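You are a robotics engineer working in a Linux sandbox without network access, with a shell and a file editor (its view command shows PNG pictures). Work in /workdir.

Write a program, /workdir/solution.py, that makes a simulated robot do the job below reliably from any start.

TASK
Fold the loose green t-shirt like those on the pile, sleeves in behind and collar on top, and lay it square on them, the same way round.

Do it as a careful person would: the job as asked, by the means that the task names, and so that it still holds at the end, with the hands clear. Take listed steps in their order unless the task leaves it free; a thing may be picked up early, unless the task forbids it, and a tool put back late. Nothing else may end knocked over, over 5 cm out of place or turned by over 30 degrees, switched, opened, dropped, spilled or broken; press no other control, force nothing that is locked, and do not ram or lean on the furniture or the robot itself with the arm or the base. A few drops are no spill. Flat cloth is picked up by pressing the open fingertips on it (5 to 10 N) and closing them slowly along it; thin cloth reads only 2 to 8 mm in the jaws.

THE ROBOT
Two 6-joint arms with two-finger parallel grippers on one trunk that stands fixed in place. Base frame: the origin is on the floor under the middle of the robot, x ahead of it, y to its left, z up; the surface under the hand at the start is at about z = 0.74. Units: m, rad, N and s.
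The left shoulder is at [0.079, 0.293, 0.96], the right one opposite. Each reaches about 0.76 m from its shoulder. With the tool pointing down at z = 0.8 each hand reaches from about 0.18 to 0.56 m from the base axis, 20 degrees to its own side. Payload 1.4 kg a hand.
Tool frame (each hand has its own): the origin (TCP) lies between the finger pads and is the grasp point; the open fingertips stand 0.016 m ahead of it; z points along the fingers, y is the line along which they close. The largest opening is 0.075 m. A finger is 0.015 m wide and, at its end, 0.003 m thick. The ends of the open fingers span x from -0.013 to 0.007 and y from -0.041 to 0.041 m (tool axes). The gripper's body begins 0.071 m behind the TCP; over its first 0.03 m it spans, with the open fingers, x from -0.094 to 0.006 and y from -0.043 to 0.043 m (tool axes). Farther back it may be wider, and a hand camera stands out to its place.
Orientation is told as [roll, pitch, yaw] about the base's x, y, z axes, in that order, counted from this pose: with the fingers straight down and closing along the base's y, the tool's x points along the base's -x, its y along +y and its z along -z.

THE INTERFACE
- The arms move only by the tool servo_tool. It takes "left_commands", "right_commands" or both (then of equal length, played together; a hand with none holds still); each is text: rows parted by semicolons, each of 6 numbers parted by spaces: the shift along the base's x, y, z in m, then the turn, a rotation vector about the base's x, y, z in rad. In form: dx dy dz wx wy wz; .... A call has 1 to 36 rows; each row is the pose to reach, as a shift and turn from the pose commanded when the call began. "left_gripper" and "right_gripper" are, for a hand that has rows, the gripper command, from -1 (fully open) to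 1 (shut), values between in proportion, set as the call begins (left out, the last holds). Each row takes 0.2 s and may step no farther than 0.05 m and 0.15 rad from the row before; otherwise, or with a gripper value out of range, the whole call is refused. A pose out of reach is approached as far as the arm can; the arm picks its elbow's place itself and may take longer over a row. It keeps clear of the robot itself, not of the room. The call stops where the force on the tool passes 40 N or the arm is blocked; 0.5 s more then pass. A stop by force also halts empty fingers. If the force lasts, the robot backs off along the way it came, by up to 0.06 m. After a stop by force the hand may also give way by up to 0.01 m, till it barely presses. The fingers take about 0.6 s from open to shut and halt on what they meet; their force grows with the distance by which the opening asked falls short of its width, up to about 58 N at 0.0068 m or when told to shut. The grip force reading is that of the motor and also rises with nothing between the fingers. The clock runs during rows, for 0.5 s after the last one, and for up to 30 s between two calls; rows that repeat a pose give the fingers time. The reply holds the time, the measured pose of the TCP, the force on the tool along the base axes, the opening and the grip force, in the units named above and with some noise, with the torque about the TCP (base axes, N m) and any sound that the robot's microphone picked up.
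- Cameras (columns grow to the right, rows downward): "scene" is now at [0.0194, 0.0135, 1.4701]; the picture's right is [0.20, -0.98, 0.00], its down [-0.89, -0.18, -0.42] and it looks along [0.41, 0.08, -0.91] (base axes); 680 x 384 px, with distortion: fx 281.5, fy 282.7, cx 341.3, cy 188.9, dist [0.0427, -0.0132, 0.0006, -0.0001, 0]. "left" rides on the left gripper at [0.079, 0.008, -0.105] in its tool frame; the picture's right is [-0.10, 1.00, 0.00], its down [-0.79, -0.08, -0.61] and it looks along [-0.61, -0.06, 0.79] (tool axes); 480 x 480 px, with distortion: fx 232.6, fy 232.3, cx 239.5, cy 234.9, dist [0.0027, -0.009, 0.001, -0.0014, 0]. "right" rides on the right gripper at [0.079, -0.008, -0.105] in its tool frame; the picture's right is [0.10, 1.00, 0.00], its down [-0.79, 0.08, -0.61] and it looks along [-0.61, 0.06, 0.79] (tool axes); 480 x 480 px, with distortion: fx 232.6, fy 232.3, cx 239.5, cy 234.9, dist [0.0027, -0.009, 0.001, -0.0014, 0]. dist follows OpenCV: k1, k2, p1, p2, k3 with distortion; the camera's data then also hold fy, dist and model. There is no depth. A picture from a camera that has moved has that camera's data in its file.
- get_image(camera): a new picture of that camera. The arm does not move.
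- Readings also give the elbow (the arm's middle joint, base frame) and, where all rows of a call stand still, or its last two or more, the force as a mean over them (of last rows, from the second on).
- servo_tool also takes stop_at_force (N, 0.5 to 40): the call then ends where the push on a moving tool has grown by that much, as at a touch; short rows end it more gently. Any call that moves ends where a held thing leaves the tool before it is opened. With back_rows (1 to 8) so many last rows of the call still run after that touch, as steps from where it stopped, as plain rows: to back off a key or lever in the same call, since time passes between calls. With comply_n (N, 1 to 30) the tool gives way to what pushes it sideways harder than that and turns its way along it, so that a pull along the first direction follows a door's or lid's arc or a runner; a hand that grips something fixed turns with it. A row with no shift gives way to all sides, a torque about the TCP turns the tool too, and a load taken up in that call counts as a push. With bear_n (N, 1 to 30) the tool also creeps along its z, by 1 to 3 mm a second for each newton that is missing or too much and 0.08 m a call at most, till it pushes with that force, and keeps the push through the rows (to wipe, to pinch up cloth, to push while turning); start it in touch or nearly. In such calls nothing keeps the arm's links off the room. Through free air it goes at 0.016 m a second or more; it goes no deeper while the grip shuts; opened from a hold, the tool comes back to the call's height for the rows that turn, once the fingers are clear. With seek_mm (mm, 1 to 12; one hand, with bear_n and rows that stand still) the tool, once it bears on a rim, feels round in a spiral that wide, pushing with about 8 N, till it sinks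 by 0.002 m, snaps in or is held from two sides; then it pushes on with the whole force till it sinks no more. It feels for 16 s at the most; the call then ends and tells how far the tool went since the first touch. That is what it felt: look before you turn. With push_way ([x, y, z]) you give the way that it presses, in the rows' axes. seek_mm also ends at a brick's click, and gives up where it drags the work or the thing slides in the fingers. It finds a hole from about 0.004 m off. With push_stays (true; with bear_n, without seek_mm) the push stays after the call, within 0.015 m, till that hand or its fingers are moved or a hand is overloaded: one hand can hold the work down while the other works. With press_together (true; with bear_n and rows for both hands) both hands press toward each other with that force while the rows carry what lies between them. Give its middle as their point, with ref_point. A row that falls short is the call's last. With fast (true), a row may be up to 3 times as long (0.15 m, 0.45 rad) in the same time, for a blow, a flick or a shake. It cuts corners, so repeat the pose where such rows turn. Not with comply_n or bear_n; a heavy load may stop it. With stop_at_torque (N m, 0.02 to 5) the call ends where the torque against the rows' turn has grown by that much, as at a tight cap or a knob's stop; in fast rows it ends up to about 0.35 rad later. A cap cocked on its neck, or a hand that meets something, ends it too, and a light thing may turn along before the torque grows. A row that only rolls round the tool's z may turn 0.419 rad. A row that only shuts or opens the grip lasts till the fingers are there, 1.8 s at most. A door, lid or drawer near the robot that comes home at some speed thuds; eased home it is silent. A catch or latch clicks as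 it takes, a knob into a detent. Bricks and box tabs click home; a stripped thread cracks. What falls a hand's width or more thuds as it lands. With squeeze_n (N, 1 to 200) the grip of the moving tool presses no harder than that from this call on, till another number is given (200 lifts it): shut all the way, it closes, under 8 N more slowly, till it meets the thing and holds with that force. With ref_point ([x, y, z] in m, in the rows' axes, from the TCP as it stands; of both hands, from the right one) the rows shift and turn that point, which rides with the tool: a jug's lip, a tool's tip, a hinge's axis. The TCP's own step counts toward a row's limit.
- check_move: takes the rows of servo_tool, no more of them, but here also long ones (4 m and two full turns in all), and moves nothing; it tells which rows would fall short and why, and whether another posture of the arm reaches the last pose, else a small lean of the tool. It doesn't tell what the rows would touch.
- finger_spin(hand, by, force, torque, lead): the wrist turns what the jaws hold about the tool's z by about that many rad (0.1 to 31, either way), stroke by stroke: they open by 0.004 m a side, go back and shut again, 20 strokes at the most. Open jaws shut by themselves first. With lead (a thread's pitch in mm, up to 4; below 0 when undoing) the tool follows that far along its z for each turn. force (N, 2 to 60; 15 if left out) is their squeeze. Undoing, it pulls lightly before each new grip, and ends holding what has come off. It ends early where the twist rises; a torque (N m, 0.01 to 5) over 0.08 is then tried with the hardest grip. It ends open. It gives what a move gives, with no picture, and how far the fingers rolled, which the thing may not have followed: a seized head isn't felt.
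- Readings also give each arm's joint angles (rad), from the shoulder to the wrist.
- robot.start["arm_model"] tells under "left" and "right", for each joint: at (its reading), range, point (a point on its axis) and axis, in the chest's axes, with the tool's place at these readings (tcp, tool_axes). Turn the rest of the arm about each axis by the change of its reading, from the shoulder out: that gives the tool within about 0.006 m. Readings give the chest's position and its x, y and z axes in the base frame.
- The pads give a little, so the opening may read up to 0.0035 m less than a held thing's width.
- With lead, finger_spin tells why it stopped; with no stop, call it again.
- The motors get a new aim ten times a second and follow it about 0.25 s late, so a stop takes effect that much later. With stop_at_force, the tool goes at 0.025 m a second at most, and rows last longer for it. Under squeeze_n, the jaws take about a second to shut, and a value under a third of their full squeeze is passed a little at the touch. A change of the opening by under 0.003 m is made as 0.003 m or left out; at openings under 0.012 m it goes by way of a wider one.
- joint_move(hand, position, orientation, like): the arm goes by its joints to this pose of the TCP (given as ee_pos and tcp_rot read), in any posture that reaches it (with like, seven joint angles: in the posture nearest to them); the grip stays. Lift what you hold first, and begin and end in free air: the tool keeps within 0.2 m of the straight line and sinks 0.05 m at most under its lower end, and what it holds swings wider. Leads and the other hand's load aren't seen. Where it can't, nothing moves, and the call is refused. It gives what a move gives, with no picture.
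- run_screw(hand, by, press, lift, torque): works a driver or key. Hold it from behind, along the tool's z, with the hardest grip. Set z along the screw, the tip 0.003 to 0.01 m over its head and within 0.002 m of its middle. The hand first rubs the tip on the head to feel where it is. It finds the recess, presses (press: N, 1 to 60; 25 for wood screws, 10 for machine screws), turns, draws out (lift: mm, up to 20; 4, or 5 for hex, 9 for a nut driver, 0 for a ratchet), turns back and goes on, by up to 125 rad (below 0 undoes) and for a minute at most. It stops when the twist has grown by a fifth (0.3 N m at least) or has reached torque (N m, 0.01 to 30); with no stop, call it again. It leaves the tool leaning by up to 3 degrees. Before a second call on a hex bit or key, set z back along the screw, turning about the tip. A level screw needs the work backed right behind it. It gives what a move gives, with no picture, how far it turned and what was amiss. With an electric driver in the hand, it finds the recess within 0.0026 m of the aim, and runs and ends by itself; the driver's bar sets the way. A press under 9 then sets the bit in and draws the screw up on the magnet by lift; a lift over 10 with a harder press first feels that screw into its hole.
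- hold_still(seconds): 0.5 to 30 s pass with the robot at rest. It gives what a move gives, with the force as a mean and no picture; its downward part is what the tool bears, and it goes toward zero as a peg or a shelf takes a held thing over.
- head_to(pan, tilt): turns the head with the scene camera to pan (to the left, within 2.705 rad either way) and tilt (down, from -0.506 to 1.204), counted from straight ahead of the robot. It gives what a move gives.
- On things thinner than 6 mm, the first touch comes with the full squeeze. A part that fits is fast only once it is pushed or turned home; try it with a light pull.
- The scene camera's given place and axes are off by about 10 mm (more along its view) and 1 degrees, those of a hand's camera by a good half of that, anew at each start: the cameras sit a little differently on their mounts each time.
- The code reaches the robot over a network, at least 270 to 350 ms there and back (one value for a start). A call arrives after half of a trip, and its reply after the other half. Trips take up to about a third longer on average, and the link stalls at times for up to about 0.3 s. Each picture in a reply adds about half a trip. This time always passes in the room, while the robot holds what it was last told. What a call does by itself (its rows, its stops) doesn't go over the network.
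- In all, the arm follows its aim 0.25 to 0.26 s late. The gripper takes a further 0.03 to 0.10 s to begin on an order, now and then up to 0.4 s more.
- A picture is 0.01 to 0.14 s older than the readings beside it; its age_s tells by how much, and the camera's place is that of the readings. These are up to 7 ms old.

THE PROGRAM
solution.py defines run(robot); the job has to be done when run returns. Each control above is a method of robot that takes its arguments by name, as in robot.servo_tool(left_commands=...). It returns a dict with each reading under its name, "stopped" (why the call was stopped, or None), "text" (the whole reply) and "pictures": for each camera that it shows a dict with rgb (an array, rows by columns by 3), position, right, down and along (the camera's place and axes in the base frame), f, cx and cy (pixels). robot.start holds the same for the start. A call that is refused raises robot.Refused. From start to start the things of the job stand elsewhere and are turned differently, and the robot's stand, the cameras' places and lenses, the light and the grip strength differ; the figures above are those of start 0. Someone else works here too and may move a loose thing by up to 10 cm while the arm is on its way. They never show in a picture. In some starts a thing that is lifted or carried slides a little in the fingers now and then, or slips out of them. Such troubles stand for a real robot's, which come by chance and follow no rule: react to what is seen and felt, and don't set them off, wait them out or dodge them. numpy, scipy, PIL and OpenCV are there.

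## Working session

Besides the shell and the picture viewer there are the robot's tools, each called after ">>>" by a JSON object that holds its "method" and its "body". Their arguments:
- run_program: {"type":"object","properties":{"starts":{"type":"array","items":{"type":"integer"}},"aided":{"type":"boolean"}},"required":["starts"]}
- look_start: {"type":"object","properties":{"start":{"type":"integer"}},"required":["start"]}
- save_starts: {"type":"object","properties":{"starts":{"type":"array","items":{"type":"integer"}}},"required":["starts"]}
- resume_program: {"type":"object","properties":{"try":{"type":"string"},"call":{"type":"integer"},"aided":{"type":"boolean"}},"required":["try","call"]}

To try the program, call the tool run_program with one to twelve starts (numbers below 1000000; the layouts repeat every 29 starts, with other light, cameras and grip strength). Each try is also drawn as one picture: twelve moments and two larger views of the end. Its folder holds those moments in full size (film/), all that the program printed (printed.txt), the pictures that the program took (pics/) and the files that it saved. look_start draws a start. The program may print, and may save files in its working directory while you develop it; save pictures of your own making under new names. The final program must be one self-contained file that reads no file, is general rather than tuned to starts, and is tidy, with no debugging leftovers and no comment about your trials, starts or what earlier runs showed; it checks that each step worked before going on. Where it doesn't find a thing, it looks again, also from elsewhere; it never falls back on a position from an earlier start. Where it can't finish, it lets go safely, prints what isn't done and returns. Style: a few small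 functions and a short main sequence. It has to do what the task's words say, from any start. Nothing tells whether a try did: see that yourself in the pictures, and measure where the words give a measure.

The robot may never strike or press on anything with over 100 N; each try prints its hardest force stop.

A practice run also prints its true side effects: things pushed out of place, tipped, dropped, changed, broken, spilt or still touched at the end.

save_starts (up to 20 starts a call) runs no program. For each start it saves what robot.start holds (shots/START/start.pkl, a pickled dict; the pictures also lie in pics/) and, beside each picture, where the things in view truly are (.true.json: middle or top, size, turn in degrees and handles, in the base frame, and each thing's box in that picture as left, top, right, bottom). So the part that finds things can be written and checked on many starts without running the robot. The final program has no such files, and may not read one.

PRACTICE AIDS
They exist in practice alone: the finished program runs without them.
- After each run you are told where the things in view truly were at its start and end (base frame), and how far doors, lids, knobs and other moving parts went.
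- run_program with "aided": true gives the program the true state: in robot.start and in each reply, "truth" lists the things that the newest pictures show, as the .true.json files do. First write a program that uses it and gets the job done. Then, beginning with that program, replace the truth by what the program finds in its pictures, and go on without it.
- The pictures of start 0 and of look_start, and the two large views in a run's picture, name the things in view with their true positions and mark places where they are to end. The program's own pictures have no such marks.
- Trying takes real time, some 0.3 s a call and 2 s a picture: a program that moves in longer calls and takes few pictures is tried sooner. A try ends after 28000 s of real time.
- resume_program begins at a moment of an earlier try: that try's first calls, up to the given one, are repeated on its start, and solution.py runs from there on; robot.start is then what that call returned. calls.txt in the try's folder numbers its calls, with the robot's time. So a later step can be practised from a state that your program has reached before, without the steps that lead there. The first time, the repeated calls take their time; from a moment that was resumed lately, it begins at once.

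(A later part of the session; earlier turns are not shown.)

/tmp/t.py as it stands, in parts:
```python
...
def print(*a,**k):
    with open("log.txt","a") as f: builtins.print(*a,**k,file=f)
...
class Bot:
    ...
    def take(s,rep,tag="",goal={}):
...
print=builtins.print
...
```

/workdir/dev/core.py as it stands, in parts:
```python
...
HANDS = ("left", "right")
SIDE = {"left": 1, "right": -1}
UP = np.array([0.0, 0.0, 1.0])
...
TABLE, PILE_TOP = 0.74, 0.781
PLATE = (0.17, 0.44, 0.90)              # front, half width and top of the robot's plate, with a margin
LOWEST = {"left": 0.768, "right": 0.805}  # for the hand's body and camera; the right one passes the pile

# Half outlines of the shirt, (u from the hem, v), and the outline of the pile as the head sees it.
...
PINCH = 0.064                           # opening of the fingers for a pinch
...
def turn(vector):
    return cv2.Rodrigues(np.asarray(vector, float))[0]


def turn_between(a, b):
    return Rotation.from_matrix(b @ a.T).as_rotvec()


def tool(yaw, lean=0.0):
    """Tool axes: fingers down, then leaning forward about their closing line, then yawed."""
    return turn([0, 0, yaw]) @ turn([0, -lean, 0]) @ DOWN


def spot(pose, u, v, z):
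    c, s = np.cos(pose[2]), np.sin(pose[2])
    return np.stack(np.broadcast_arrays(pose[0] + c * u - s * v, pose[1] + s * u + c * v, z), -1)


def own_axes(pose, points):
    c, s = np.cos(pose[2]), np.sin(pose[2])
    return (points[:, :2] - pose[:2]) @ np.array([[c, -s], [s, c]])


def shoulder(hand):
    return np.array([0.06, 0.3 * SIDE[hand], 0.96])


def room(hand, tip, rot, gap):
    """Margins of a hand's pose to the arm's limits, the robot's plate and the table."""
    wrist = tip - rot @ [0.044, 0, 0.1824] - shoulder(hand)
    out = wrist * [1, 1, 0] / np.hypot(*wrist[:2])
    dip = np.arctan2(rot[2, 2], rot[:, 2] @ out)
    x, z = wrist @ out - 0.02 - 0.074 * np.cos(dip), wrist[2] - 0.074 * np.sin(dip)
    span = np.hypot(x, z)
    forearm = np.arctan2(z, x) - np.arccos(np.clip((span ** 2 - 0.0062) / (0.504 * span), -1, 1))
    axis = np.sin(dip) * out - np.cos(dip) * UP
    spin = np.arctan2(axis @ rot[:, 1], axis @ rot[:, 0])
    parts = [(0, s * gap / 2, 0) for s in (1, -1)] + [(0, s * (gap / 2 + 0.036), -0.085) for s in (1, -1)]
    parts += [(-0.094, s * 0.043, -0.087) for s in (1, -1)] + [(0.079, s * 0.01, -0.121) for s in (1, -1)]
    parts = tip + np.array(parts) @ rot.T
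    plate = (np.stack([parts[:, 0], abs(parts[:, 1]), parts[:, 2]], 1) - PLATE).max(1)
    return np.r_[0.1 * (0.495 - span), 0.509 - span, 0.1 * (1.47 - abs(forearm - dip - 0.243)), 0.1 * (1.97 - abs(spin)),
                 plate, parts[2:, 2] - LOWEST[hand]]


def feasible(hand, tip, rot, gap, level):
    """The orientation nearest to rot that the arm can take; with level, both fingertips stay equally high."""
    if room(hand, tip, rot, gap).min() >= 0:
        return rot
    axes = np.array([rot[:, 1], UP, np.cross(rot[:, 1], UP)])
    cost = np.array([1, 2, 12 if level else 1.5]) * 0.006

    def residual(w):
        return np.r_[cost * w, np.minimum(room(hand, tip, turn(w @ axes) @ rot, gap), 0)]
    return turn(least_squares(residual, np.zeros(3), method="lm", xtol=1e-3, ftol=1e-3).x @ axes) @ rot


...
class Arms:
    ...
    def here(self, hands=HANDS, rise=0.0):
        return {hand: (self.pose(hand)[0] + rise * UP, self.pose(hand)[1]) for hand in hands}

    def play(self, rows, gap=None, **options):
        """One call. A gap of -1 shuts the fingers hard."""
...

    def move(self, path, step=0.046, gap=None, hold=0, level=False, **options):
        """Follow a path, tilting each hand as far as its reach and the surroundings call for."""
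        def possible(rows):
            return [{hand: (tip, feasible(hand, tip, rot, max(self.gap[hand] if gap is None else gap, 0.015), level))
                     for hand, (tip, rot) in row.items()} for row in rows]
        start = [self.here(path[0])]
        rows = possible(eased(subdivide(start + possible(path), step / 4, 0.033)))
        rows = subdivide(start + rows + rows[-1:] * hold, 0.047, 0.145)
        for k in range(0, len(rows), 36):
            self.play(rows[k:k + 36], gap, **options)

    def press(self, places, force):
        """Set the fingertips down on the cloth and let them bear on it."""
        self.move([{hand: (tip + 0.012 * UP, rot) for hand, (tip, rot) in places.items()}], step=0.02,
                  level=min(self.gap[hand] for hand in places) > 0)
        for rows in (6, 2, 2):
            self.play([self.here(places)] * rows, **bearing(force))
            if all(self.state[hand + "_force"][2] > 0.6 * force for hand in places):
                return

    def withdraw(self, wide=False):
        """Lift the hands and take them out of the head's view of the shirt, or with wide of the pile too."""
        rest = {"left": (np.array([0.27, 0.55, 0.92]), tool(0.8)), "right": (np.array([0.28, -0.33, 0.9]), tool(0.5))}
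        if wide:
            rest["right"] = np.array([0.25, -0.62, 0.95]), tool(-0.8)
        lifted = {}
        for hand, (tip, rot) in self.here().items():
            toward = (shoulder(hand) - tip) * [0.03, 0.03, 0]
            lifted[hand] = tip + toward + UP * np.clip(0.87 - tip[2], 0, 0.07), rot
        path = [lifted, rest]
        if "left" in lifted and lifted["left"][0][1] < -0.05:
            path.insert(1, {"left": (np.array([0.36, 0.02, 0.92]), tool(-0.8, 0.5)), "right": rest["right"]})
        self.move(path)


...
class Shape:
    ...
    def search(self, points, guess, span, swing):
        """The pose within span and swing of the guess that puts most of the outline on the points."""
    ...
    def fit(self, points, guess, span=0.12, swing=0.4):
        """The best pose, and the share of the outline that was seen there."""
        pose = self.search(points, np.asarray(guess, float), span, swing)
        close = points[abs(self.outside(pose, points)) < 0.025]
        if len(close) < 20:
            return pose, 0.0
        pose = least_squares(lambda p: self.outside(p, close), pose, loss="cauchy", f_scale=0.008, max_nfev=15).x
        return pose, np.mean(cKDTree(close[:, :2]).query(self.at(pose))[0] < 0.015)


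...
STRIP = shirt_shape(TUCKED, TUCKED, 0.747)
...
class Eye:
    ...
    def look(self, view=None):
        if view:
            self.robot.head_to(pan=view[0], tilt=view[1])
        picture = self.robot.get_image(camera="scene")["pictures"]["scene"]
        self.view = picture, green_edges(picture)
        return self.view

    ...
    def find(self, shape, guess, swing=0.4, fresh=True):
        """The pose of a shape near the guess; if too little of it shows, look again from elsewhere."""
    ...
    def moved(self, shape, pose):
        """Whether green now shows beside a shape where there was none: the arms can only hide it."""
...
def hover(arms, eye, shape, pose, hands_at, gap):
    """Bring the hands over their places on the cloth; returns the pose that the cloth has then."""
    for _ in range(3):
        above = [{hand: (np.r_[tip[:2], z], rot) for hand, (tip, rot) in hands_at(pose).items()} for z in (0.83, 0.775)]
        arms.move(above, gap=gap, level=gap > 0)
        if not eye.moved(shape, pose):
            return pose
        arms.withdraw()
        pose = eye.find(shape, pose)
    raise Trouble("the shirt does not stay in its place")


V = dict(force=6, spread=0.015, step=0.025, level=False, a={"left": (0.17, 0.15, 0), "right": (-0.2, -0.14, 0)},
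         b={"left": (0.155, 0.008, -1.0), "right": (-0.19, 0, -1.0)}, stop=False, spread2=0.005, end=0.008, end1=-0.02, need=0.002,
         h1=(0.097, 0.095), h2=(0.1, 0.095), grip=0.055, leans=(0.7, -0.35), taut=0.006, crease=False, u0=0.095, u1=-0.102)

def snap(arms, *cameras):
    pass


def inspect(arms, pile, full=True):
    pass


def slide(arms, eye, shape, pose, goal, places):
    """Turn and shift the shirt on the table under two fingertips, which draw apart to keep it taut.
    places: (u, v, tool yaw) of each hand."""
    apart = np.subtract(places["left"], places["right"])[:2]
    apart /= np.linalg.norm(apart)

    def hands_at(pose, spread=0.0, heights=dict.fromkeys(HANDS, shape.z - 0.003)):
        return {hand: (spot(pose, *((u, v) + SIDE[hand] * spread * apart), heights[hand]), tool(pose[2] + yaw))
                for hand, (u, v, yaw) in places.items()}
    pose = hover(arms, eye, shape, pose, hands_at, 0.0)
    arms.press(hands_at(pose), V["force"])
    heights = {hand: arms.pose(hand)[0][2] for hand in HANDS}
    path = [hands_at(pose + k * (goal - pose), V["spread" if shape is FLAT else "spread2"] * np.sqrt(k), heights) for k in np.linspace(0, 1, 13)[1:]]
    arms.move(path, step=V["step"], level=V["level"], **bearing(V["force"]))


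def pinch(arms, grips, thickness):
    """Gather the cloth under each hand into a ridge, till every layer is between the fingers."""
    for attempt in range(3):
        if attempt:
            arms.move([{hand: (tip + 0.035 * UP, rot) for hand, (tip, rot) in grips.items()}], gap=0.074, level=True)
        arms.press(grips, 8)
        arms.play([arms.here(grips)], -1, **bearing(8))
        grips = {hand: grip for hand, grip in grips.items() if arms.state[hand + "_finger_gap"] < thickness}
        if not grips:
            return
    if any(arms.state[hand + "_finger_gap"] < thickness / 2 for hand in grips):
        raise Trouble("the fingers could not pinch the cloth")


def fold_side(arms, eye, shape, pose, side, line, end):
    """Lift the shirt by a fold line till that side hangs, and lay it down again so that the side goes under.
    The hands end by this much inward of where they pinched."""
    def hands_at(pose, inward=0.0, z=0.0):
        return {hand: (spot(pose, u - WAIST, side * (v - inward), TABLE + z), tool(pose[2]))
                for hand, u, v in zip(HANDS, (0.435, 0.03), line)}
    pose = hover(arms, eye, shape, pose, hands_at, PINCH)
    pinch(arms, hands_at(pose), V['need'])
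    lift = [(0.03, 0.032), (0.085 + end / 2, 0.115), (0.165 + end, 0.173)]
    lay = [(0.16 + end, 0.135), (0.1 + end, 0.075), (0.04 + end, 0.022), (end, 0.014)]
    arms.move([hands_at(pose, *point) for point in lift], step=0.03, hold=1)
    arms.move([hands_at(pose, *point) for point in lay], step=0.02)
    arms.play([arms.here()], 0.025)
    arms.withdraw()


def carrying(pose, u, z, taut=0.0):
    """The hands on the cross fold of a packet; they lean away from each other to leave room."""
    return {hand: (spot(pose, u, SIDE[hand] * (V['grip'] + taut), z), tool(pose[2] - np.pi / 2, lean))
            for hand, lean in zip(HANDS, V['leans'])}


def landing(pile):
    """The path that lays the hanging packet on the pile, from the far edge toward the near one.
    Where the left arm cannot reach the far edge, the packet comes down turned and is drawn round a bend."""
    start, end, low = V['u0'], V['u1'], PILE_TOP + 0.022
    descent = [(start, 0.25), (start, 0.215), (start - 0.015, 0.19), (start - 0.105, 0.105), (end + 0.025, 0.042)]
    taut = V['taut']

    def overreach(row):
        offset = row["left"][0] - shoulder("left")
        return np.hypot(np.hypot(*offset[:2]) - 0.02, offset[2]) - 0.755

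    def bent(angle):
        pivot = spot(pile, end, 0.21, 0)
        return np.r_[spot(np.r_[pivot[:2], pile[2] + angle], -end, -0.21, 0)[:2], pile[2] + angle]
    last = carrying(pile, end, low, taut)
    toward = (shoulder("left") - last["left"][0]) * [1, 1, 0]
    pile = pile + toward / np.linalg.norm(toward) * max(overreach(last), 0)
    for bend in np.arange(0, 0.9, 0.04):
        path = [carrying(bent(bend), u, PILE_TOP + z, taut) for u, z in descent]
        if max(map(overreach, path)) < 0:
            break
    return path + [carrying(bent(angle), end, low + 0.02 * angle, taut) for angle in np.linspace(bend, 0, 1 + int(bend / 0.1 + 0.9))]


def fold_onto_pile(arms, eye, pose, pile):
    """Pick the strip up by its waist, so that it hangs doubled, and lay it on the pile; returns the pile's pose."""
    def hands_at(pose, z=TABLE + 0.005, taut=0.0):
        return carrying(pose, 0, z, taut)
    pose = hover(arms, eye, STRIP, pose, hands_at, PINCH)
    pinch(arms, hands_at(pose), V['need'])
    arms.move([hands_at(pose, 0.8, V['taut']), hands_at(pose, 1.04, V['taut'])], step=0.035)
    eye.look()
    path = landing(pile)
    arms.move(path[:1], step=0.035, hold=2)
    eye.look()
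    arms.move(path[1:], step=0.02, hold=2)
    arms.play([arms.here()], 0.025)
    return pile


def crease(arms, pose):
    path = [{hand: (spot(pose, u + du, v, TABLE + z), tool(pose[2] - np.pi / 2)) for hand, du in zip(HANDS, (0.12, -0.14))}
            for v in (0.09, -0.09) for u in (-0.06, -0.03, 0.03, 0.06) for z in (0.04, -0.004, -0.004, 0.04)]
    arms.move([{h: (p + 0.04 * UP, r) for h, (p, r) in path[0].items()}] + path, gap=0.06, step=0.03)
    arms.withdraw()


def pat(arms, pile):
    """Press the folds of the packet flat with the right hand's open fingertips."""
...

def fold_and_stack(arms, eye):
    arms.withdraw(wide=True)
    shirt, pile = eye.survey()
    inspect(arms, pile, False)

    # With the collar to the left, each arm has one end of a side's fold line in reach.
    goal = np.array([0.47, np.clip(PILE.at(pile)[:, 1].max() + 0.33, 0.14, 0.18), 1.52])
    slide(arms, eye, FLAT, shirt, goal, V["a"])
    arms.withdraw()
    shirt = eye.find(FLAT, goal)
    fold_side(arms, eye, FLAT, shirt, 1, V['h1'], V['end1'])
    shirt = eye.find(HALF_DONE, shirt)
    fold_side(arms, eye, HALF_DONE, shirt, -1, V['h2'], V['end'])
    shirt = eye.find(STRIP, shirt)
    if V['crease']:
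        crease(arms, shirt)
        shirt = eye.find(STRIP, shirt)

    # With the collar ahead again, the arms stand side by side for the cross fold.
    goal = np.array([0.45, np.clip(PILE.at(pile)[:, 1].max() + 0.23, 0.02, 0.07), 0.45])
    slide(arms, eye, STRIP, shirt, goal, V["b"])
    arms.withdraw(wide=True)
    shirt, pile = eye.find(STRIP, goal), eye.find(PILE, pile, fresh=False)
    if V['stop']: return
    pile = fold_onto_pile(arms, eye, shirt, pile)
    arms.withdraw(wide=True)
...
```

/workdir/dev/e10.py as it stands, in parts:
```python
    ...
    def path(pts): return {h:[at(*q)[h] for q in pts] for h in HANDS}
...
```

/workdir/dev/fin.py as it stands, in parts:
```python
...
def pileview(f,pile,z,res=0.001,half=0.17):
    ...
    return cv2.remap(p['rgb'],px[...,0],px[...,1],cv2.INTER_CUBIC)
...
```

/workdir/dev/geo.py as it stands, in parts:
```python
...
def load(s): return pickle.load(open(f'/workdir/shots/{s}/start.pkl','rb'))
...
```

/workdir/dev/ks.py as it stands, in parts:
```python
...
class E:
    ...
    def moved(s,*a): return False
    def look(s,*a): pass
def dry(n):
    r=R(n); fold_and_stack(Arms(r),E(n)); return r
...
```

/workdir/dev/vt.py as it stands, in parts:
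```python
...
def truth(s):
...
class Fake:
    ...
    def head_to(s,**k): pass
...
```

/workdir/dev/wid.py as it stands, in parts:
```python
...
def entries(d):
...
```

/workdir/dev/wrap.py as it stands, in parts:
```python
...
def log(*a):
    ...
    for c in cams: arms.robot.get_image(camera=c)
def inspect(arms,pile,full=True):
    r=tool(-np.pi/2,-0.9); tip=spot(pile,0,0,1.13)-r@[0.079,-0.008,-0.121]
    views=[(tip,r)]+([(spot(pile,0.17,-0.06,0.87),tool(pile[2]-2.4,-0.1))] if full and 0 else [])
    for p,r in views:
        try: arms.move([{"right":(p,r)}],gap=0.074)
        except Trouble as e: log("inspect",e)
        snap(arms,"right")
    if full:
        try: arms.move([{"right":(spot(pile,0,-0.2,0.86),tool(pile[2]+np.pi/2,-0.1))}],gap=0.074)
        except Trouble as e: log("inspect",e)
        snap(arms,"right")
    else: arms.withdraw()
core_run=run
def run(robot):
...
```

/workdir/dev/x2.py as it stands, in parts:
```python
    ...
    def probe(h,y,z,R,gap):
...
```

```bash
cd /workdir/dev; cat > body.py <<'EOF'
import json,re,sys; sys.path.insert(0,'/workdir/dev')
from core import *
P=json.load(open('/workdir/runs/023_start6/probe.json')); xs=np.arange(0.34,0.115,-0.01); D=[]
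def joints(hand,tip,rot):
    wrist=tip-rot@[0.044,0,0.1824]-shoulder(hand); out=wrist*[1,1,0]/np.hypot(*wrist[:2])
    dip=np.arctan2(rot[2,2],rot[:,2]@out); w4=wrist-0.074*(np.cos(dip)*out+np.sin(dip)*UP)
    x,z=w4@out-0.02,w4[2]; span=np.hypot(x,z); fa=np.arctan2(z,x)-np.arccos(np.clip((span**2-0.0062)/(0.504*span),-1,1))
    el=w4-0.252*(np.cos(fa)*out+np.sin(fa)*UP)
    return [p+shoulder(hand) for p in (el,w4,wrist)]
for p in P:
    R=np.array(p['R']); m=re.search(r'row ([\d, ]+) \(row \d+: ([^;]*)',p['t'])
    bad=set(map(int,m[1].split(','))) if m else set()
    if 1 in bad: continue
    k=26
    while k-1 in bad: k-=1
    if k<=3: continue
    first=min(bad) if bad else 26
    D.append(dict(h=p['h'],y=p['y'],z=p['z'],R=R,xok=xs[k-4],end=k==26,why=m[2] if m and first==k else '?'))
if __name__=='__main__':
  print(len(D))
  for h in HANDS:
    rows=[]
    for d in D:
        if d['h']!=h or d['end']: continue
        tip=np.array([d['xok']-0.005,d['y'],d['z']]); r=room(h,tip,d['R'],0.025); el,w4,w5=joints(h,tip,d['R'])
        rows.append((r[4:12].min(),r[4:12].argmin(),r[1:4].min(),d['why'][:28],tip.round(3),el.round(3),w4.round(3),w5.round(3)))
    rows.sort(key=lambda r:r[0]); print(h,len(rows))
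    for r in rows[::3]: print('%.3f %d %.3f'%r[:3],*r[3:])
EOF
python3 body.py
```

```text
241
left 150
-0.034 7 0.005 ? [ 0.225 -0.259  0.8  ] [0.113 0.041 1.059] [ 0.164 -0.206  1.045] [ 0.17  -0.236  0.978]
-0.032 3 0.082 the arm would meet the other [ 0.205 -0.265  0.87 ] [0.078 0.112 1.163] [ 0.096 -0.068  0.988] [ 0.103 -0.137  0.962]
-0.028 1 0.063 ? [ 0.135 -0.312  0.87 ] [0.119 0.089 1.133] [ 0.184 -0.14   1.049] [ 0.199 -0.196  1.002]
-0.027 5 0.098 the arm would meet the robot [ 0.245 -0.322  0.8  ] [0.126 0.07  1.107] [ 0.179 -0.114  0.943] [ 0.198 -0.177  0.91 ]
-0.026 3 0.003 ? [ 0.225 -0.237  0.83 ] [0.093 0.039 1.062] [ 0.125 -0.211  1.06 ] [ 0.128 -0.237  0.991]
-0.026 1 0.109 ? [ 0.145 -0.237  0.87 ] [0.106 0.136 1.177] [ 0.168 -0.087  1.078] [ 0.181 -0.136  1.024]
-0.026 1 0.013 ? [ 0.145 -0.234  0.87 ] [0.141 0.07  1.101] [ 0.225 -0.167  1.1  ] [ 0.233 -0.189  1.029]
-0.025 1 0.109 ? [ 0.145 -0.236  0.87 ] [0.132 0.126 1.163] [ 0.217 -0.08   1.045] [ 0.237 -0.129  0.993]
-0.025 1 0.107 ? [ 0.145 -0.252  0.87 ] [0.126 0.123 1.162] [ 0.205 -0.087  1.045] [ 0.224 -0.139  0.997]
-0.024 3 0.109 the arm would meet the robot [ 0.215 -0.29   0.83 ] [0.097 0.092 1.142] [ 0.134 -0.112  0.999] [ 0.145 -0.173  0.959]
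-0.022 3 0.043 the arm would meet the other [ 0.215 -0.38   0.87 ] [0.091 0.053 1.092] [ 0.121 -0.18   1.002] [ 0.129 -0.247  0.972]
-0.022 7 0.061 the arm would meet the other [ 0.225 -0.276  0.87 ] [0.078 0.079 1.131] [ 0.098 -0.158  1.047] [ 0.103 -0.212  0.997]
-0.021 7 0.047 ? [ 0.195 -0.342  0.87 ] [0.093 0.072 1.119] [ 0.127 -0.168  1.049] [ 0.136 -0.228  1.007]
-0.021 3 0.118 the arm would meet the robot [ 0.205 -0.2    0.83 ] [0.101 0.151 1.187] [ 0.151 -0.032  1.021] [ 0.166 -0.087  0.975]
-0.020 3 0.063 the arm would meet the robot [ 0.225 -0.218  0.8  ] [0.113 0.113 1.158] [ 0.149 -0.016  0.944] [ 0.167 -0.081  0.914]
-0.020 3 0.063 ? [ 0.185 -0.342  0.83 ] [0.13  0.071 1.107] [ 0.196 -0.144  0.993] [ 0.214 -0.205  0.955]
-0.019 3 0.086 the arm would meet the robot [ 0.195 -0.301  0.83 ] [0.118 0.091 1.136] [ 0.177 -0.123  1.018] [ 0.193 -0.179  0.973]
-0.018 3 0.075 the arm would meet the robot [ 0.225 -0.325  0.83 ] [0.107 0.074 1.119] [ 0.152 -0.143  1.   ] [ 0.165 -0.205  0.961]
-0.018 7 0.133 the arm would meet the robot [ 0.175 -0.247  0.87 ] [0.078 0.135 1.18 ] [ 0.103 -0.082  1.055] [ 0.109 -0.14   1.01 ]
-0.018 7 0.122 the arm would meet the robot [ 0.175 -0.276  0.87 ] [0.103 0.127 1.171] [ 0.155 -0.086  1.046] [ 0.17  -0.146  1.006]
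-0.017 3 0.068 the arm would meet the robot [ 0.235 -0.34   0.8  ] [0.105 0.054 1.09 ] [ 0.144 -0.153  0.951] [ 0.156 -0.218  0.918]
-0.017 3 0.035 ? [ 0.225 -0.327  0.83 ] [0.094 0.053 1.091] [ 0.127 -0.186  1.019] [ 0.134 -0.24   0.969]
-0.016 7 0.030 ? [ 0.195 -0.285  0.83 ] [0.107 0.065 1.107] [ 0.157 -0.178  1.064] [ 0.165 -0.22   1.004]
-0.016 3 0.012 ? [ 0.235 -0.361  0.83 ] [0.096 0.035 1.052] [ 0.129 -0.21   1.005] [ 0.137 -0.269  0.96 ]
-0.015 1 0.095 the arm would meet the other [ 0.165 -0.243  0.87 ] [0.067 0.116 1.166] [ 0.076 -0.118  1.073] [ 0.078 -0.168  1.018]
-0.014 3 0.040 the arm would meet the other [ 0.225 -0.349  0.87 ] [0.093 0.061 1.104] [ 0.126 -0.179  1.033] [ 0.134 -0.24   0.993]
-0.014 3 0.051 ? [ 0.185 -0.297  0.83 ] [0.117 0.078 1.122] [ 0.177 -0.155  1.048] [ 0.189 -0.201  0.991]
-0.013 3 0.020 ? [ 0.245 -0.277  0.8  ] [0.099 0.042 1.069] [ 0.135 -0.201  1.013] [ 0.141 -0.242  0.952]
-0.013 3 0.066 ? [ 0.195 -0.346  0.83 ] [0.131 0.07  1.105] [ 0.196 -0.142  0.986] [ 0.216 -0.204  0.951]
-0.012 3 0.060 ? [ 0.215 -0.352  0.8  ] [0.122 0.058 1.089] [ 0.175 -0.155  0.964] [ 0.191 -0.217  0.928]
-0.012 7 0.113 the arm would meet the robot [ 0.195 -0.269  0.83 ] [0.131 0.11  1.15 ] [ 0.204 -0.087  1.01 ] [ 0.224 -0.142  0.965]
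-0.011 3 0.041 ? [ 0.185 -0.363  0.83 ] [0.124 0.058 1.09 ] [ 0.185 -0.17   1.001] [ 0.201 -0.229  0.96 ]
-0.011 7 0.130 the arm would meet the robot [ 0.225 -0.224  0.83 ] [0.117 0.134 1.173] [ 0.183 -0.06   1.027] [ 0.201 -0.114  0.98 ]
-0.010 3 0.091 ? [ 0.195 -0.285  0.8  ] [0.124 0.088 1.13 ] [ 0.186 -0.117  0.997] [ 0.202 -0.17   0.948]
-0.010 3 0.003 ? [ 0.185 -0.323  0.8  ] [0.133 0.04  1.044] [ 0.201 -0.202  1.028] [ 0.212 -0.243  0.967]
-0.009 3 0.113 the arm would meet the robot [ 0.225 -0.27   0.8  ] [0.107 0.091 1.139] [ 0.151 -0.105  0.986] [ 0.164 -0.162  0.941]
-0.008 3 0.047 the arm would meet the other [ 0.215 -0.326  0.87 ] [0.085 0.068 1.115] [ 0.11  -0.172  1.042] [ 0.116 -0.231  0.999]
-0.006 7 0.101 the arm would meet the robot [ 0.235 -0.261  0.87 ] [0.101 0.127 1.172] [ 0.147 -0.067  1.018] [ 0.163 -0.132  0.986]
-0.006 1 0.104 ? [ 0.175 -0.246  0.83 ] [0.151 0.107 1.139] [ 0.241 -0.083  0.999] [ 0.264 -0.132  0.949]
-0.006 1 0.092 ? [ 0.175 -0.255  0.8  ] [0.162 0.089 1.114] [ 0.25  -0.094  0.965] [ 0.273 -0.142  0.914]
-0.005 3 0.024 ? [ 0.185 -0.275  0.83 ] [0.109 0.063 1.103] [ 0.161 -0.182  1.072] [ 0.168 -0.218  1.008]
-0.005 3 0.065 ? [ 0.235 -0.252  0.8  ] [0.119 0.083 1.126] [ 0.181 -0.142  1.029] [ 0.193 -0.185  0.97 ]
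-0.004 7 0.079 the arm would meet the robot [ 0.245 -0.231  0.8  ] [0.132 0.097 1.138] [ 0.208 -0.119  1.032] [ 0.222 -0.16   0.972]
-0.003 7 0.085 the arm would meet the robot [ 0.245 -0.227  0.8  ] [0.116 0.111 1.156] [ 0.161 -0.042  0.961] [ 0.18  -0.104  0.926]
-0.001 7 0.029 ? [ 0.225 -0.286  0.8  ] [0.138 0.063 1.091] [ 0.215 -0.17   1.032] [ 0.228 -0.211  0.972]
-0.001 7 0.078 the arm would meet the robot [ 0.245 -0.329  0.83 ] [0.117 0.074 1.116] [ 0.171 -0.137  0.988] [ 0.187 -0.2    0.953]
-0.000 3 0.015 ? [ 0.235 -0.27   0.87 ] [0.087 0.053 1.092] [ 0.115 -0.197  1.075] [ 0.119 -0.238  1.014]
0.002 7 0.076 the arm would meet the robot [ 0.265 -0.252  0.83 ] [0.127 0.112 1.154] [ 0.184 -0.044  0.964] [ 0.207 -0.109  0.937]
0.004 3 0.112 the arm would meet the robot [ 0.205 -0.206  0.8  ] [0.124 0.117 1.159] [ 0.195 -0.088  1.032] [ 0.209 -0.126  0.97 ]
0.009 3 0.043 ? [ 0.215 -0.313  0.87 ] [0.108 0.08  1.126] [ 0.16  -0.161  1.074] [ 0.171 -0.213  1.023]
right 41
-0.026 3 0.078 the arm would meet the robot [ 0.195 -0.366  0.8  ] [ 0.099 -0.346  1.221] [ 0.207 -0.474  1.033] [ 0.197 -0.463  0.961]
-0.021 3 0.099 the arm would meet the robot [ 0.215 -0.361  0.8  ] [ 0.051 -0.29   1.222] [ 0.177 -0.42   1.047] [ 0.181 -0.425  0.973]
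-0.015 3 0.069 the arm would meet the robot [ 0.195 -0.389  0.8  ] [ 0.116 -0.367  1.215] [ 0.228 -0.498  1.032] [ 0.216 -0.483  0.961]
-0.012 3 0.080 the arm would meet the robot [ 0.225 -0.378  0.8  ] [ 0.111 -0.386  1.212] [ 0.187 -0.514  1.008] [ 0.176 -0.496  0.937]
-0.010 3 0.072 the arm would meet the robot [ 0.205 -0.404  0.83 ] [ 0.079 -0.346  1.222] [ 0.15  -0.516  1.05 ] [ 0.145 -0.504  0.977]
-0.007 3 0.068 the arm would meet the robot [ 0.175 -0.352  0.8  ] [ 0.107 -0.327  1.222] [ 0.258 -0.413  1.039] [ 0.241 -0.404  0.968]
-0.007 1 0.061 the arm would meet the robot [ 0.175 -0.394  0.83 ] [ 0.075 -0.317  1.224] [ 0.21  -0.471  1.076] [ 0.202 -0.462  1.003]
-0.006 1 0.044 the arm would meet the robot [ 0.175 -0.43   0.83 ] [ 0.099 -0.422  1.201] [ 0.153 -0.594  1.026] [ 0.143 -0.562  0.96 ]
-0.006 1 0.040 ? [ 0.175 -0.41   0.83 ] [ 0.115 -0.364  1.216] [ 0.244 -0.513  1.06 ] [ 0.225 -0.491  0.992]
-0.005 1 0.052 ? [ 0.175 -0.383  0.83 ] [ 0.107 -0.328  1.222] [ 0.278 -0.428  1.065] [ 0.259 -0.417  0.994]
-0.005 1 0.064 ? [ 0.175 -0.36   0.8  ] [ 0.126 -0.324  1.219] [ 0.287 -0.382  1.034] [ 0.265 -0.374  0.964]
-0.004 1 0.042 ? [ 0.175 -0.351  0.83 ] [ 0.137 -0.321  1.217] [ 0.317 -0.37   1.048] [ 0.285 -0.361  0.982]
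0.003 3 0.074 the arm would meet the robot [ 0.195 -0.347  0.83 ] [ 0.018 -0.249  1.209] [ 0.152 -0.413  1.074] [ 0.154 -0.415  1.   ]
0.003 1 0.061 the arm would meet the robot [ 0.185 -0.395  0.83 ] [ 0.064 -0.306  1.224] [ 0.19  -0.469  1.079] [ 0.184 -0.461  1.006]
```

```bash
cd /workdir/dev; cat > pats.py <<'EOF'
import sys; from wid import *; from fin import pileview,G
import cv2
T=[]
for r,s in [(22,2),(22,5),(22,0),(22,12),(22,7),(22,1),(22,3),(22,4),(22,8),(20,19),(20,3),(20,4)]:
    E=entries(f'/workdir/runs/{r:03d}_start{s}'); q,pile=vt.truth(s); row=''
    for x in E[-2:]:
        t=x['truth']; o=lambda p:'(%4.0f %4.0f %3.0f)'%tuple(np.r_[core.own_axes(pile,np.array([p]))[0],p[2]-0.781]*1000)
        row+=' | c'+o(t['centre'])+' top %d'%round((t['top_z']-.781)*1000)+' neck'+o(t['neck'])+' hemR'+o(t['own_corners'][1])
        T.append(G(pileview(x['file'],pile,0.79,0.34/240))[:240,:240])
    print(r,s,row)
cv2.imwrite('m.png',np.vstack([np.hstack(T[i:i+8]) for i in range(0,len(T),8)])[:,:,::-1])
EOF
python3 pats.py
```

```text
22 2  | c( -10    1  19) top 56 neck( 105  -15   5) hemR(  61 -113   4) | c( -10    1  17) top 54 neck( 106  -14   4) hemR(  62 -114   3)
22 5  | c(  -1   13  19) top 50 neck( 108   25   4) hemR(  50 -104  -1) | c(   0   13  16) top 44 neck( 112   30   3) hemR(  51 -105  -2)
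22 0  | c( -13  -18  13) top 41 neck( 101   -3   9) hemR(  79  -94   3) | c( -12  -18  12) top 39 neck( 102   -4   9) hemR(  80  -96   3)
22 12  | c( -10   -2  14) top 37 neck( 107    9   5) hemR(  67  -59  14) | c( -10   -2  13) top 36 neck( 108    8   5) hemR(  68  -59  14)
22 7  | c(  -6  -11  16) top 40 neck( 112  -19   2) hemR(  65  -88   2) | c(  -7  -11  14) top 38 neck( 113  -19   2) hemR(  65  -88   2)
22 1  | c( -10  -10  15) top 39 neck( 105  -11   2) hemR(  77  -63  10) | c( -10  -10  14) top 37 neck( 105  -12   2) hemR(  77  -63   8)
22 3  | c( -19   -6  15) top 43 neck(  98  -28   2) hemR(  87  -73   7) | c( -19   -6  14) top 42 neck(  99  -27   2) hemR(  87  -73   6)
22 4  | c( -17   15  12) top 47 neck( 107   17   5) hemR(  68 -121  -2) | c( -17   15  11) top 43 neck( 107   17   5) hemR(  68 -121  -2)
22 8  | c(  -3  -15  15) top 44 neck( 111  -16   2) hemR(  96 -105  -6) | c(  -2  -14  14) top 40 neck( 112  -17   2) hemR(  96 -106  -7)
20 19  | c(   4   27   1) top 36 neck( 117   41 -23) hemR(  99  -83   4) | c(   4   28   1) top 29 neck( 116   40 -23) hemR(  99  -83   4)
20 3  | c(  -4   -5  15) top 41 neck( 107  -10   3) hemR(  99 -115 -27) | c(  -4   -6  13) top 36 neck( 108  -11   3) hemR(  99 -115 -27)
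20 4  | c(  -1   17  12) top 40 neck( 124   28  -8) hemR( 101 -103   8) | c(  -1   17  11) top 38 neck( 125   29  -9) hemR( 102 -102   8)
```

View /workdir/dev/m.png

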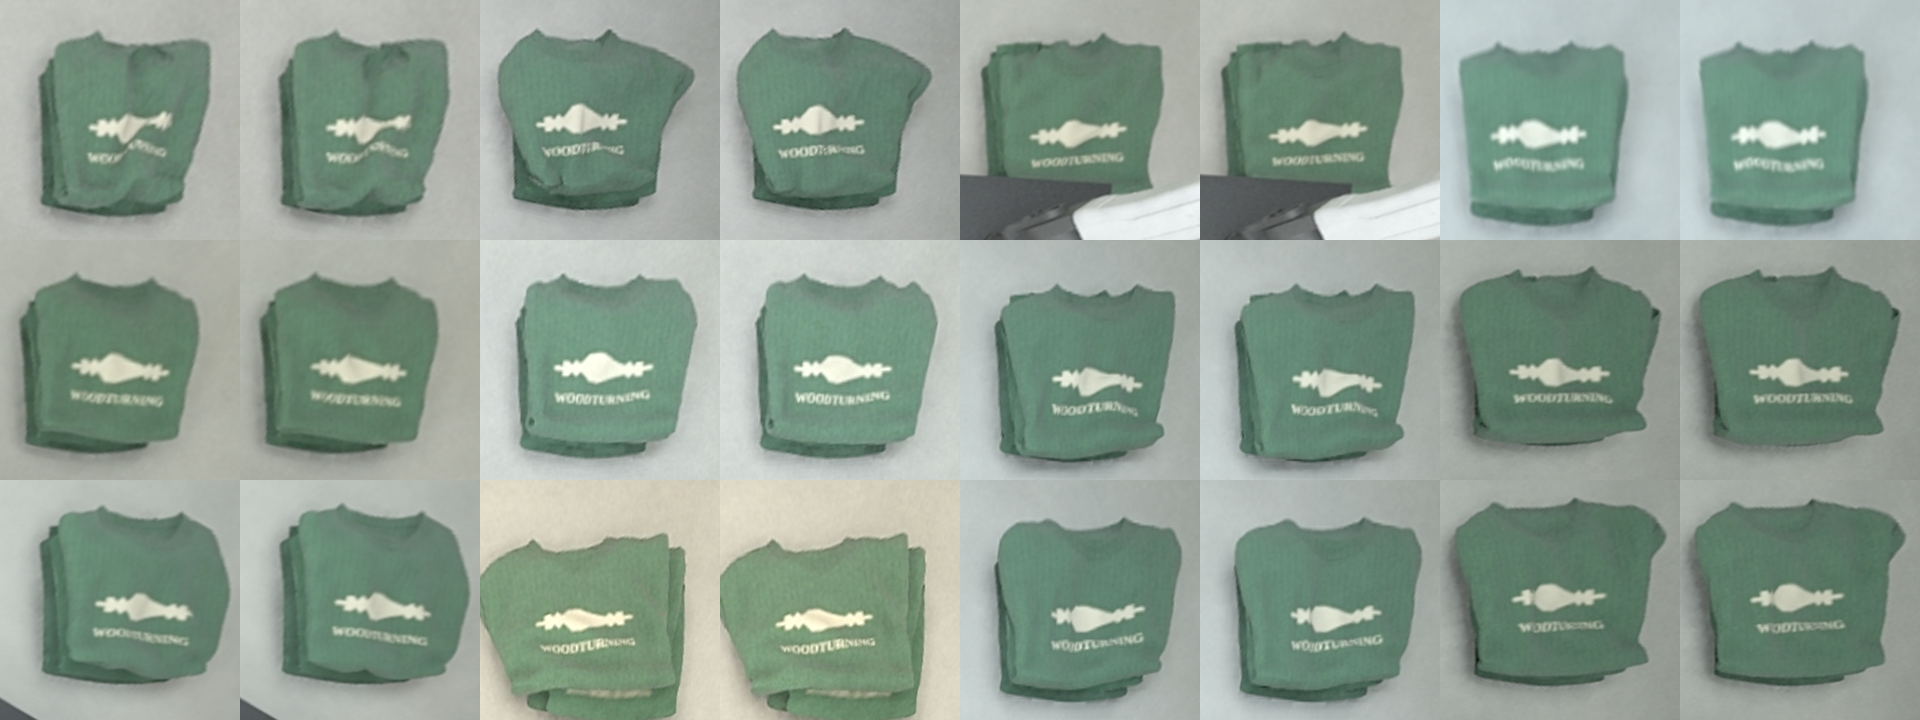

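```bash
cd /workdir/dev; cp core.py core_022.py; python3 - <<'EOF'
s=open('core.py').read()
def rep(a,b):
    global s
    assert s.count(a)>=1,a
    s=s.replace(a,b)
rep('''LOWEST = {"left": 0.768, "right": 0.805}  # for the hand's body and camera; the right one passes the pile
''','''
# What it costs to turn a hand about its closing line, about the height of a pinched ridge, and about its length.
FREE, LEVEL, HOLDING = (1, 2, 1.5), (1, 2, 12), (4, 2, 1)
''')
rep("[(0.079, s * 0.01, -0.121) for s in (1, -1)]","[(0.09, s * 0.015, -0.121) for s in (1, -1)]")
rep("""                 plate, parts[2:, 2] - LOWEST[hand]]""","""                 plate, parts[2:, 2] - (PILE_TOP if tip[1] < -0.15 else TABLE) - 0.018]""")
rep('''def feasible(hand, tip, rot, gap, level):
    """The orientation nearest to rot that the arm can take; with level, both fingertips stay equally high."""
    if room(hand, tip, rot, gap).min() >= 0:
        return rot
    axes = np.array([rot[:, 1], UP, np.cross(rot[:, 1], UP)])
    cost = np.array([1, 2, 12 if level else 1.5]) * 0.006
''','''def feasible(hand, tip, rot, gap, costs):
    """The orientation nearest to rot that the arm can take."""
    if room(hand, tip, rot, gap).min() >= 0:
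        return rot
    along = np.cross(rot[:, 1], UP)
    along /= np.linalg.norm(along)
    axes, cost = np.array([rot[:, 1], np.cross(along, rot[:, 1]), along]), 0.006 * np.array(costs)
''')
rep("hold=0, level=False, **options","hold=0, costs=FREE, **options")
rep("0.015), level))","0.015), costs))")
rep("level=min(self.gap[hand] for hand in places) > 0)","costs=LEVEL if min(self.gap[hand] for hand in places) > 0 else FREE)")
rep("level=gap > 0)","costs=LEVEL if gap > 0 else FREE)")
rep('step=V["step"], level=V["level"],','step=V["step"],')
rep("gap=0.074, level=True)","gap=0.074, costs=LEVEL)")
rep("f_scale=0.008, max_nfev=15","f_scale=0.012, max_nfev=15")
rep("""    lift = [(0.03, 0.032), (0.085 + end / 2, 0.115), (0.165 + end, 0.173)]
    lay = [(0.16 + end, 0.135), (0.1 + end, 0.075), (0.04 + end, 0.022), (end, 0.014)]""",
"""    lift = [(0.03, 0.032), (0.08, 0.115), (V['in'], 0.173)]
    lay = [(V['in'] - 0.005, 0.135), (0.09 + end, 0.07), (0.04 + end, 0.022), (end, 0.014)]""")
rep("""        if not eye.moved(shape, pose):
            return pose
        arms.withdraw()
        pose = eye.find(shape, pose)
""","""        if settled or not eye.moved(shape, pose):
            return pose
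        arms.withdraw()
        before, pose = pose, eye.find(shape, pose)
        settled = np.linalg.norm(pose[:2] - before[:2]) < 0.005
""")
rep("""    for _ in range(3):
        above =""","""    settled = False
    for _ in range(4):
        above =""")
a=s.index("def carrying"); b=s.index("def fold_and_stack")
s=s[:a]+'''def carrying(pose, u, z, taut=0.0):
    """The hands on the cross fold of a packet. They lean away from each other to leave room,
    and tilt together about the fold, which does not twist it, as far as their reach calls for."""
    def hands(tilt):
        about = turn(tilt * np.array([np.sin(pose[2]), -np.cos(pose[2]), 0]))
        return {hand: (spot(pose, u, SIDE[hand] * (V['grip'] + taut), z), about @ tool(pose[2] - np.pi / 2, lean))
                for hand, lean in zip(HANDS, V['leans'])}

    def cost(tilt):
        return 0.004 * abs(tilt) - sum(np.minimum(room(hand, *place, 0.025), 0).sum() for hand, place in hands(tilt).items())
    return hands(min(np.arange(-0.4, 1.41, 0.05), key=cost) if taut else 0)


def landing(pile):
    """The path that lays the hanging packet on the pile, from the far edge toward the near one.
    Where the left arm cannot reach the far edge, the packet comes down turned and is drawn round a bend."""
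    start, end, low = V['u0'], V['u1'], PILE_TOP + 0.022
    descent = [(start, 0.25), (start, 0.21), (start - 0.015, 0.185), (start - 0.05, 0.145), (start - 0.095, 0.1), (end + 0.025, 0.042)]
    taut = V['taut']

    def overreach(pose, u, z):
        offset = spot(pose, u, V['grip'] + taut, z) - shoulder("left")
        return np.hypot(np.hypot(*offset[:2]) - 0.02, offset[2]) - 0.75

    def bent(angle):
        pivot = spot(pile, end, 0.21, 0)
        return np.r_[spot(np.r_[pivot[:2], pile[2] + angle], -end, -0.21, 0)[:2], pile[2] + angle]
    toward = (shoulder("left") - spot(pile, end, 0, 0)) * [1, 1, 0]
    pile = pile + toward / np.linalg.norm(toward) * max(overreach(pile, end, low), 0)
    for bend in np.arange(0, 0.9, 0.04):
        if all(overreach(bent(bend), u, PILE_TOP + z) < 0 for u, z in descent):
            break
    path = [carrying(bent(bend), u, PILE_TOP + z, taut) for u, z in descent]
    return path + [carrying(bent(angle), end, low + 0.02 * angle, taut) for angle in np.linspace(bend, 0, 1 + int(bend / 0.1 + 0.9))]


def fold_onto_pile(arms, eye, pose, pile):
    """Pick the strip up by its waist, so that it hangs doubled, and lay it on the pile; returns the pile's pose."""
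    def hands_at(pose, z=TABLE + 0.005, taut=0.0):
        return carrying(pose, 0, z, taut)
    pose = hover(arms, eye, STRIP, pose, hands_at, PINCH)
    pinch(arms, hands_at(pose), 0.0045)
    eye.robot.head_to(pan=-0.7, tilt=1.15)
    path = landing(pile)
    arms.move([hands_at(pose, 0.8, V['taut']), hands_at(pose, 1.04, V['taut']), path[0]], step=0.035, hold=2, costs=HOLDING)
    eye.look()
    arms.move(path[1:], step=0.02, hold=2, costs=HOLDING)
    eye.look()
    arms.play([arms.here()], 0.025)
    return pile


'''+s[b:]
rep("""    if V['crease']:
        crease(arms, shirt)
        shirt = eye.find(STRIP, shirt)
""","")
rep("""    inspect(arms, pile, False)
""","")
rep("""    eye.look()
    pat(arms, pile)
    inspect(arms, pile)
    arms.withdraw(wide=True)
    eye.look()
""","""    eye.look()
    inspect(arms, pile)
""")
rep("end=0.008, end1=-0.02, need=0.002,","end=0.004, end1=-0.02, need=0.002,")
rep("grip=0.055, leans=(0.7, -0.35), taut=0.006, crease=False, u0=0.095, u1=-0.102)","grip=0.06, leans=(0.7, -0.3), taut=0.009, u0=0.08, u1=-0.1, **{'in': 0.15})")
rep("""            lifted[hand] = tip + toward + UP * np.clip(0.87 - tip[2], 0, 0.07), rot""","""            lifted[hand] = tip + toward * [tip[0] > 0.3, 1, 0] + UP * np.clip(0.87 - tip[2], 0, 0.07), rot""")
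open('core.py','w').write(s)
w=open('wrap.py').read()
a=w.index("def inspect"); b=w.index("core_run=run")
w=w[:a]+'''def inspect(arms,pile,full=True):
    try: arms.move([{"right":(spot(pile,-0.02,-0.1,0.9),tool(pile[2]+0.9,-0.1))}],gap=0.074)
    except Trouble as e: log("inspect",e)
    snap(arms,"right")
'''+w[b:]
open('wrap.py','w').write(w)
k=open('ks.py').read()
k=k.replace("    def look(s,*a): pass","    def look(s,*a): pass\n    robot=type('H',(),{'head_to':lambda *a,**k:0})")
open('ks.py','w').write(k)
EOF
cat > kt.py <<'EOF'
"""landing: tilt chosen and what feasible() changes (twist, yaw, tilt in degrees) for every layout"""
import sys; sys.path.insert(0,'/workdir/dev')
import core,vt
from core import *
for n in range(29):
    q,pile=vt.truth(n); path=landing(pile); row=''
    d=path[0]['left'][0]-path[0]['right'][0]; bend=np.degrees(np.arctan2(d[1],d[0])-np.pi/2-pile[2])
    for i in (0,1,3,4,5,-1):
        p=path[i]; tilt=np.degrees(np.arcsin(p['left'][1][2,1])); row+='| %3.0f'%tilt
        for h,(tip,rot) in p.items():
            f=feasible(h,tip,rot,0.015,HOLDING); al=np.cross(rot[:,1],UP); al/=np.linalg.norm(al)
            w=np.degrees(np.array([rot[:,1],np.cross(al,rot[:,1]),al])@turn_between(rot,f))
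            if abs(w).max()>3: row+=' %s(%d %d %d)'%(h[0],*w)
    print('%2d'%n,pile[:2].round(2),'%3.0f bend %2.0f'%(np.degrees(pile[2]),bend),row)
EOF
python3 kt.py; python3 ks.py
```

```text
 0 [ 0.27 -0.41]   4 bend -0 |  80|  74|  60|  46|  -6 l(-5 0 -13)| -23 l(-6 -1 -27)
 1 [ 0.44 -0.32]  -4 bend -0 |  69|  63|  43|  26|   6|   0
 2 [ 0.43 -0.3 ]  13 bend  0 |  57|  52|  32|  14|   0|   0
 3 [ 0.42 -0.34]   1 bend -0 |  72|  66|  46|  32|   9|   0
 4 [ 0.43 -0.47]  21 bend  2 |  80 l(-23 -11 29)|  80 l(-22 -13 27)|  80 l(-25 0 0)|  80 l(-24 17 -34)|   0 l(-24 19 -39)|  -9 l(-23 28 -44)
 5 [ 0.42 -0.34]  13 bend  0 |  72|  63|  46|  32|   9|   0
 6 [ 0.36 -0.4 ]  30 bend -0 |  80 l(-7 -1 15)|  80 l(-7 0 10)|  80 l(-12 0 2)|   3 l(-9 2 -25)| -20 l(-6 0 -17)| -23 l(-6 0 -17)
 7 [ 0.42 -0.34]  13 bend  0 |  72|  63|  46|  32|  11|   0
 8 [ 0.4  -0.41]  30 bend -0 |  80 l(-14 -7 25)|  80 l(-15 -5 16)|  80 l(-19 0 0)|  14 l(-15 10 -39)|  -9 l(-13 7 -34)| -17 l(-13 9 -33)
 9 [ 0.32 -0.3 ]  -5 bend  0 |  40|  32|  11|   0|   0|  -9
10 [ 0.4 -0.3]   6 bend  0 |  52|  46|  26|   6|   0|   0
11 [ 0.33 -0.37]  34 bend -0 |  80 l(-2 0 9)|  80 l(-2 0 7)|  11 l(-5 0 -16)|  -9 l(-2 0 -9)| -23 l(0 -9 -12)| -23 l(1 -17 -17)
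12 [ 0.46 -0.29] -17 bend  0 |  69|  66|  43|  29|   9|   3
13 [ 0.29 -0.45]   0 bend  0 |  80 l(-4 0 12)|  80 l(-3 0 8)|  80|  63|  34 l(-12 -2 -26)| -23 l(-13 2 -2)
14 [ 0.36 -0.55] -11 bend 50 |  80 l(-25 -10 28) r(0 0 4)|  80 l(-25 -12 27) r(0 0 3)|  80 l(-25 23 -48) r(-1 0 5)|  66 l(-18 28 -78) r(-3 0 2)|  32 l(-17 25 -77) r(-3 -1 7)|  54 l(-1 8 1)
15 [ 0.4  -0.31] -17 bend  0 |  60|  54|  34|  20|   0|   0
16 [ 0.42 -0.39]  -9 bend 16 |  80 l(-6 0 14)|  80 l(-4 0 9)|  74|  66|  46|  23
17 [ 0.4  -0.31]  -7 bend  0 |  54|  49|  32|  14|   0|   0
18 [ 0.3  -0.43]  22 bend -0 |  80 l(-8 -2 15)|  80 l(-7 0 10)|  74 l(-11 0 6)|  -9 l(-10 2 -21)| -23 l(-9 -14 -11)| -23 l(-7 -21 -6)
19 [ 0.38 -0.41] -21 bend 37 |  80 l(-11 -3 17)|  80 l(-10 -1 12)|  80 l(-4 0 3)|  80|  69|  20
20 [ 0.47 -0.34]  -4 bend -0 |  80 l(0 0 5)|  80 l(0 0 3)|  57|  43|  23|  14
21 [ 0.31 -0.29]   9 bend  0 |  32|  20|   0|   0|  -3| -23
22 [ 0.36 -0.37]  10 bend -0 |  74|  66|  52|  37|   0|   0
23 [ 0.46 -0.43]  10 bend 18 |  80 l(-21 -11 29)|  80 l(-21 -11 24)|  80 l(-22 -1 2)|  80 l(-22 10 -21)|  69 l(-27 0 -16)|  54 l(-17 -6 1)
24 [ 0.41 -0.36]  -1 bend  0 |  77|  72|  49|  34|  14|   6
25 [ 0.32 -0.4 ]  -5 bend  0 |  77|  72|  52|  37|  17|   9
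26 [ 0.31 -0.36]  19 bend -0 |  72|  66|  60|  29| -23| -23 l(1 -8 -8)
27 [ 0.36 -0.35] -12 bend  0 |  63|  57|  37|  20|   0|   0
28 [ 0.4  -0.43]  21 bend -0 |  80 l(-17 -9 26)|  80 l(-17 -7 18)|  80 l(-18 0 2)|  80 l(-20 7 -16)|  -6 l(-21 0 -1)| -14 l(-18 18 -34)
0 t 108 calls 35 cpu 1.3 ['33:fold_onto_pile:l c5 -8', '34:withdraw:l c5 -7']
1 t 104 calls 35 cpu 1.1 []
2 t 104 calls 35 cpu 0.7 []
3 t 105 calls 35 cpu 0.6 []
4 t 107 calls 35 cpu 0.8 ['33:fold_onto_pile:l c12 -4']
5 t 105 calls 35 cpu 0.6 []
6 t 107 calls 35 cpu 1.5 []
7 t 104 calls 35 cpu 1.3 []
8 t 108 calls 35 cpu 1.0 []
9 t 104 calls 35 cpu 0.6 []
10 t 103 calls 35 cpu 0.7 []
11 t 107 calls 35 cpu 1.1 []
12 t 105 calls 35 cpu 0.8 []
13 t 108 calls 35 cpu 0.9 ['33:fold_onto_pile:l c7 -5']
14 t 122 calls 37 cpu 1.3 ['33:fold_onto_pile:l c16 -47', '34:fold_onto_pile:l c9 -28', '35:fold_onto_pile:l c1 -23', '36:withdraw:l c9 -29']
15 t 104 calls 35 cpu 0.7 []
16 t 105 calls 35 cpu 0.8 []
17 t 104 calls 35 cpu 0.8 []
18 t 109 calls 36 cpu 1.3 ['32:fold_onto_pile:l c16 -13', '33:fold_onto_pile:l c16 -13', '34:fold_onto_pile:l c7 -14', '35:withdraw:l c16 -10']
19 t 107 calls 35 cpu 1.5 []
20 t 104 calls 35 cpu 1.2 []
21 t 104 calls 35 cpu 1.0 []
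22 t 105 calls 35 cpu 1.0 []
23 t 108 calls 35 cpu 1.2 ['33:fold_onto_pile:l c13 -4']
24 t 104 calls 35 cpu 0.7 []
25 t 105 calls 35 cpu 1.0 []
26 t 105 calls 35 cpu 0.9 []
27 t 104 calls 35 cpu 0.8 []
28 t 107 calls 35 cpu 0.8 []
```

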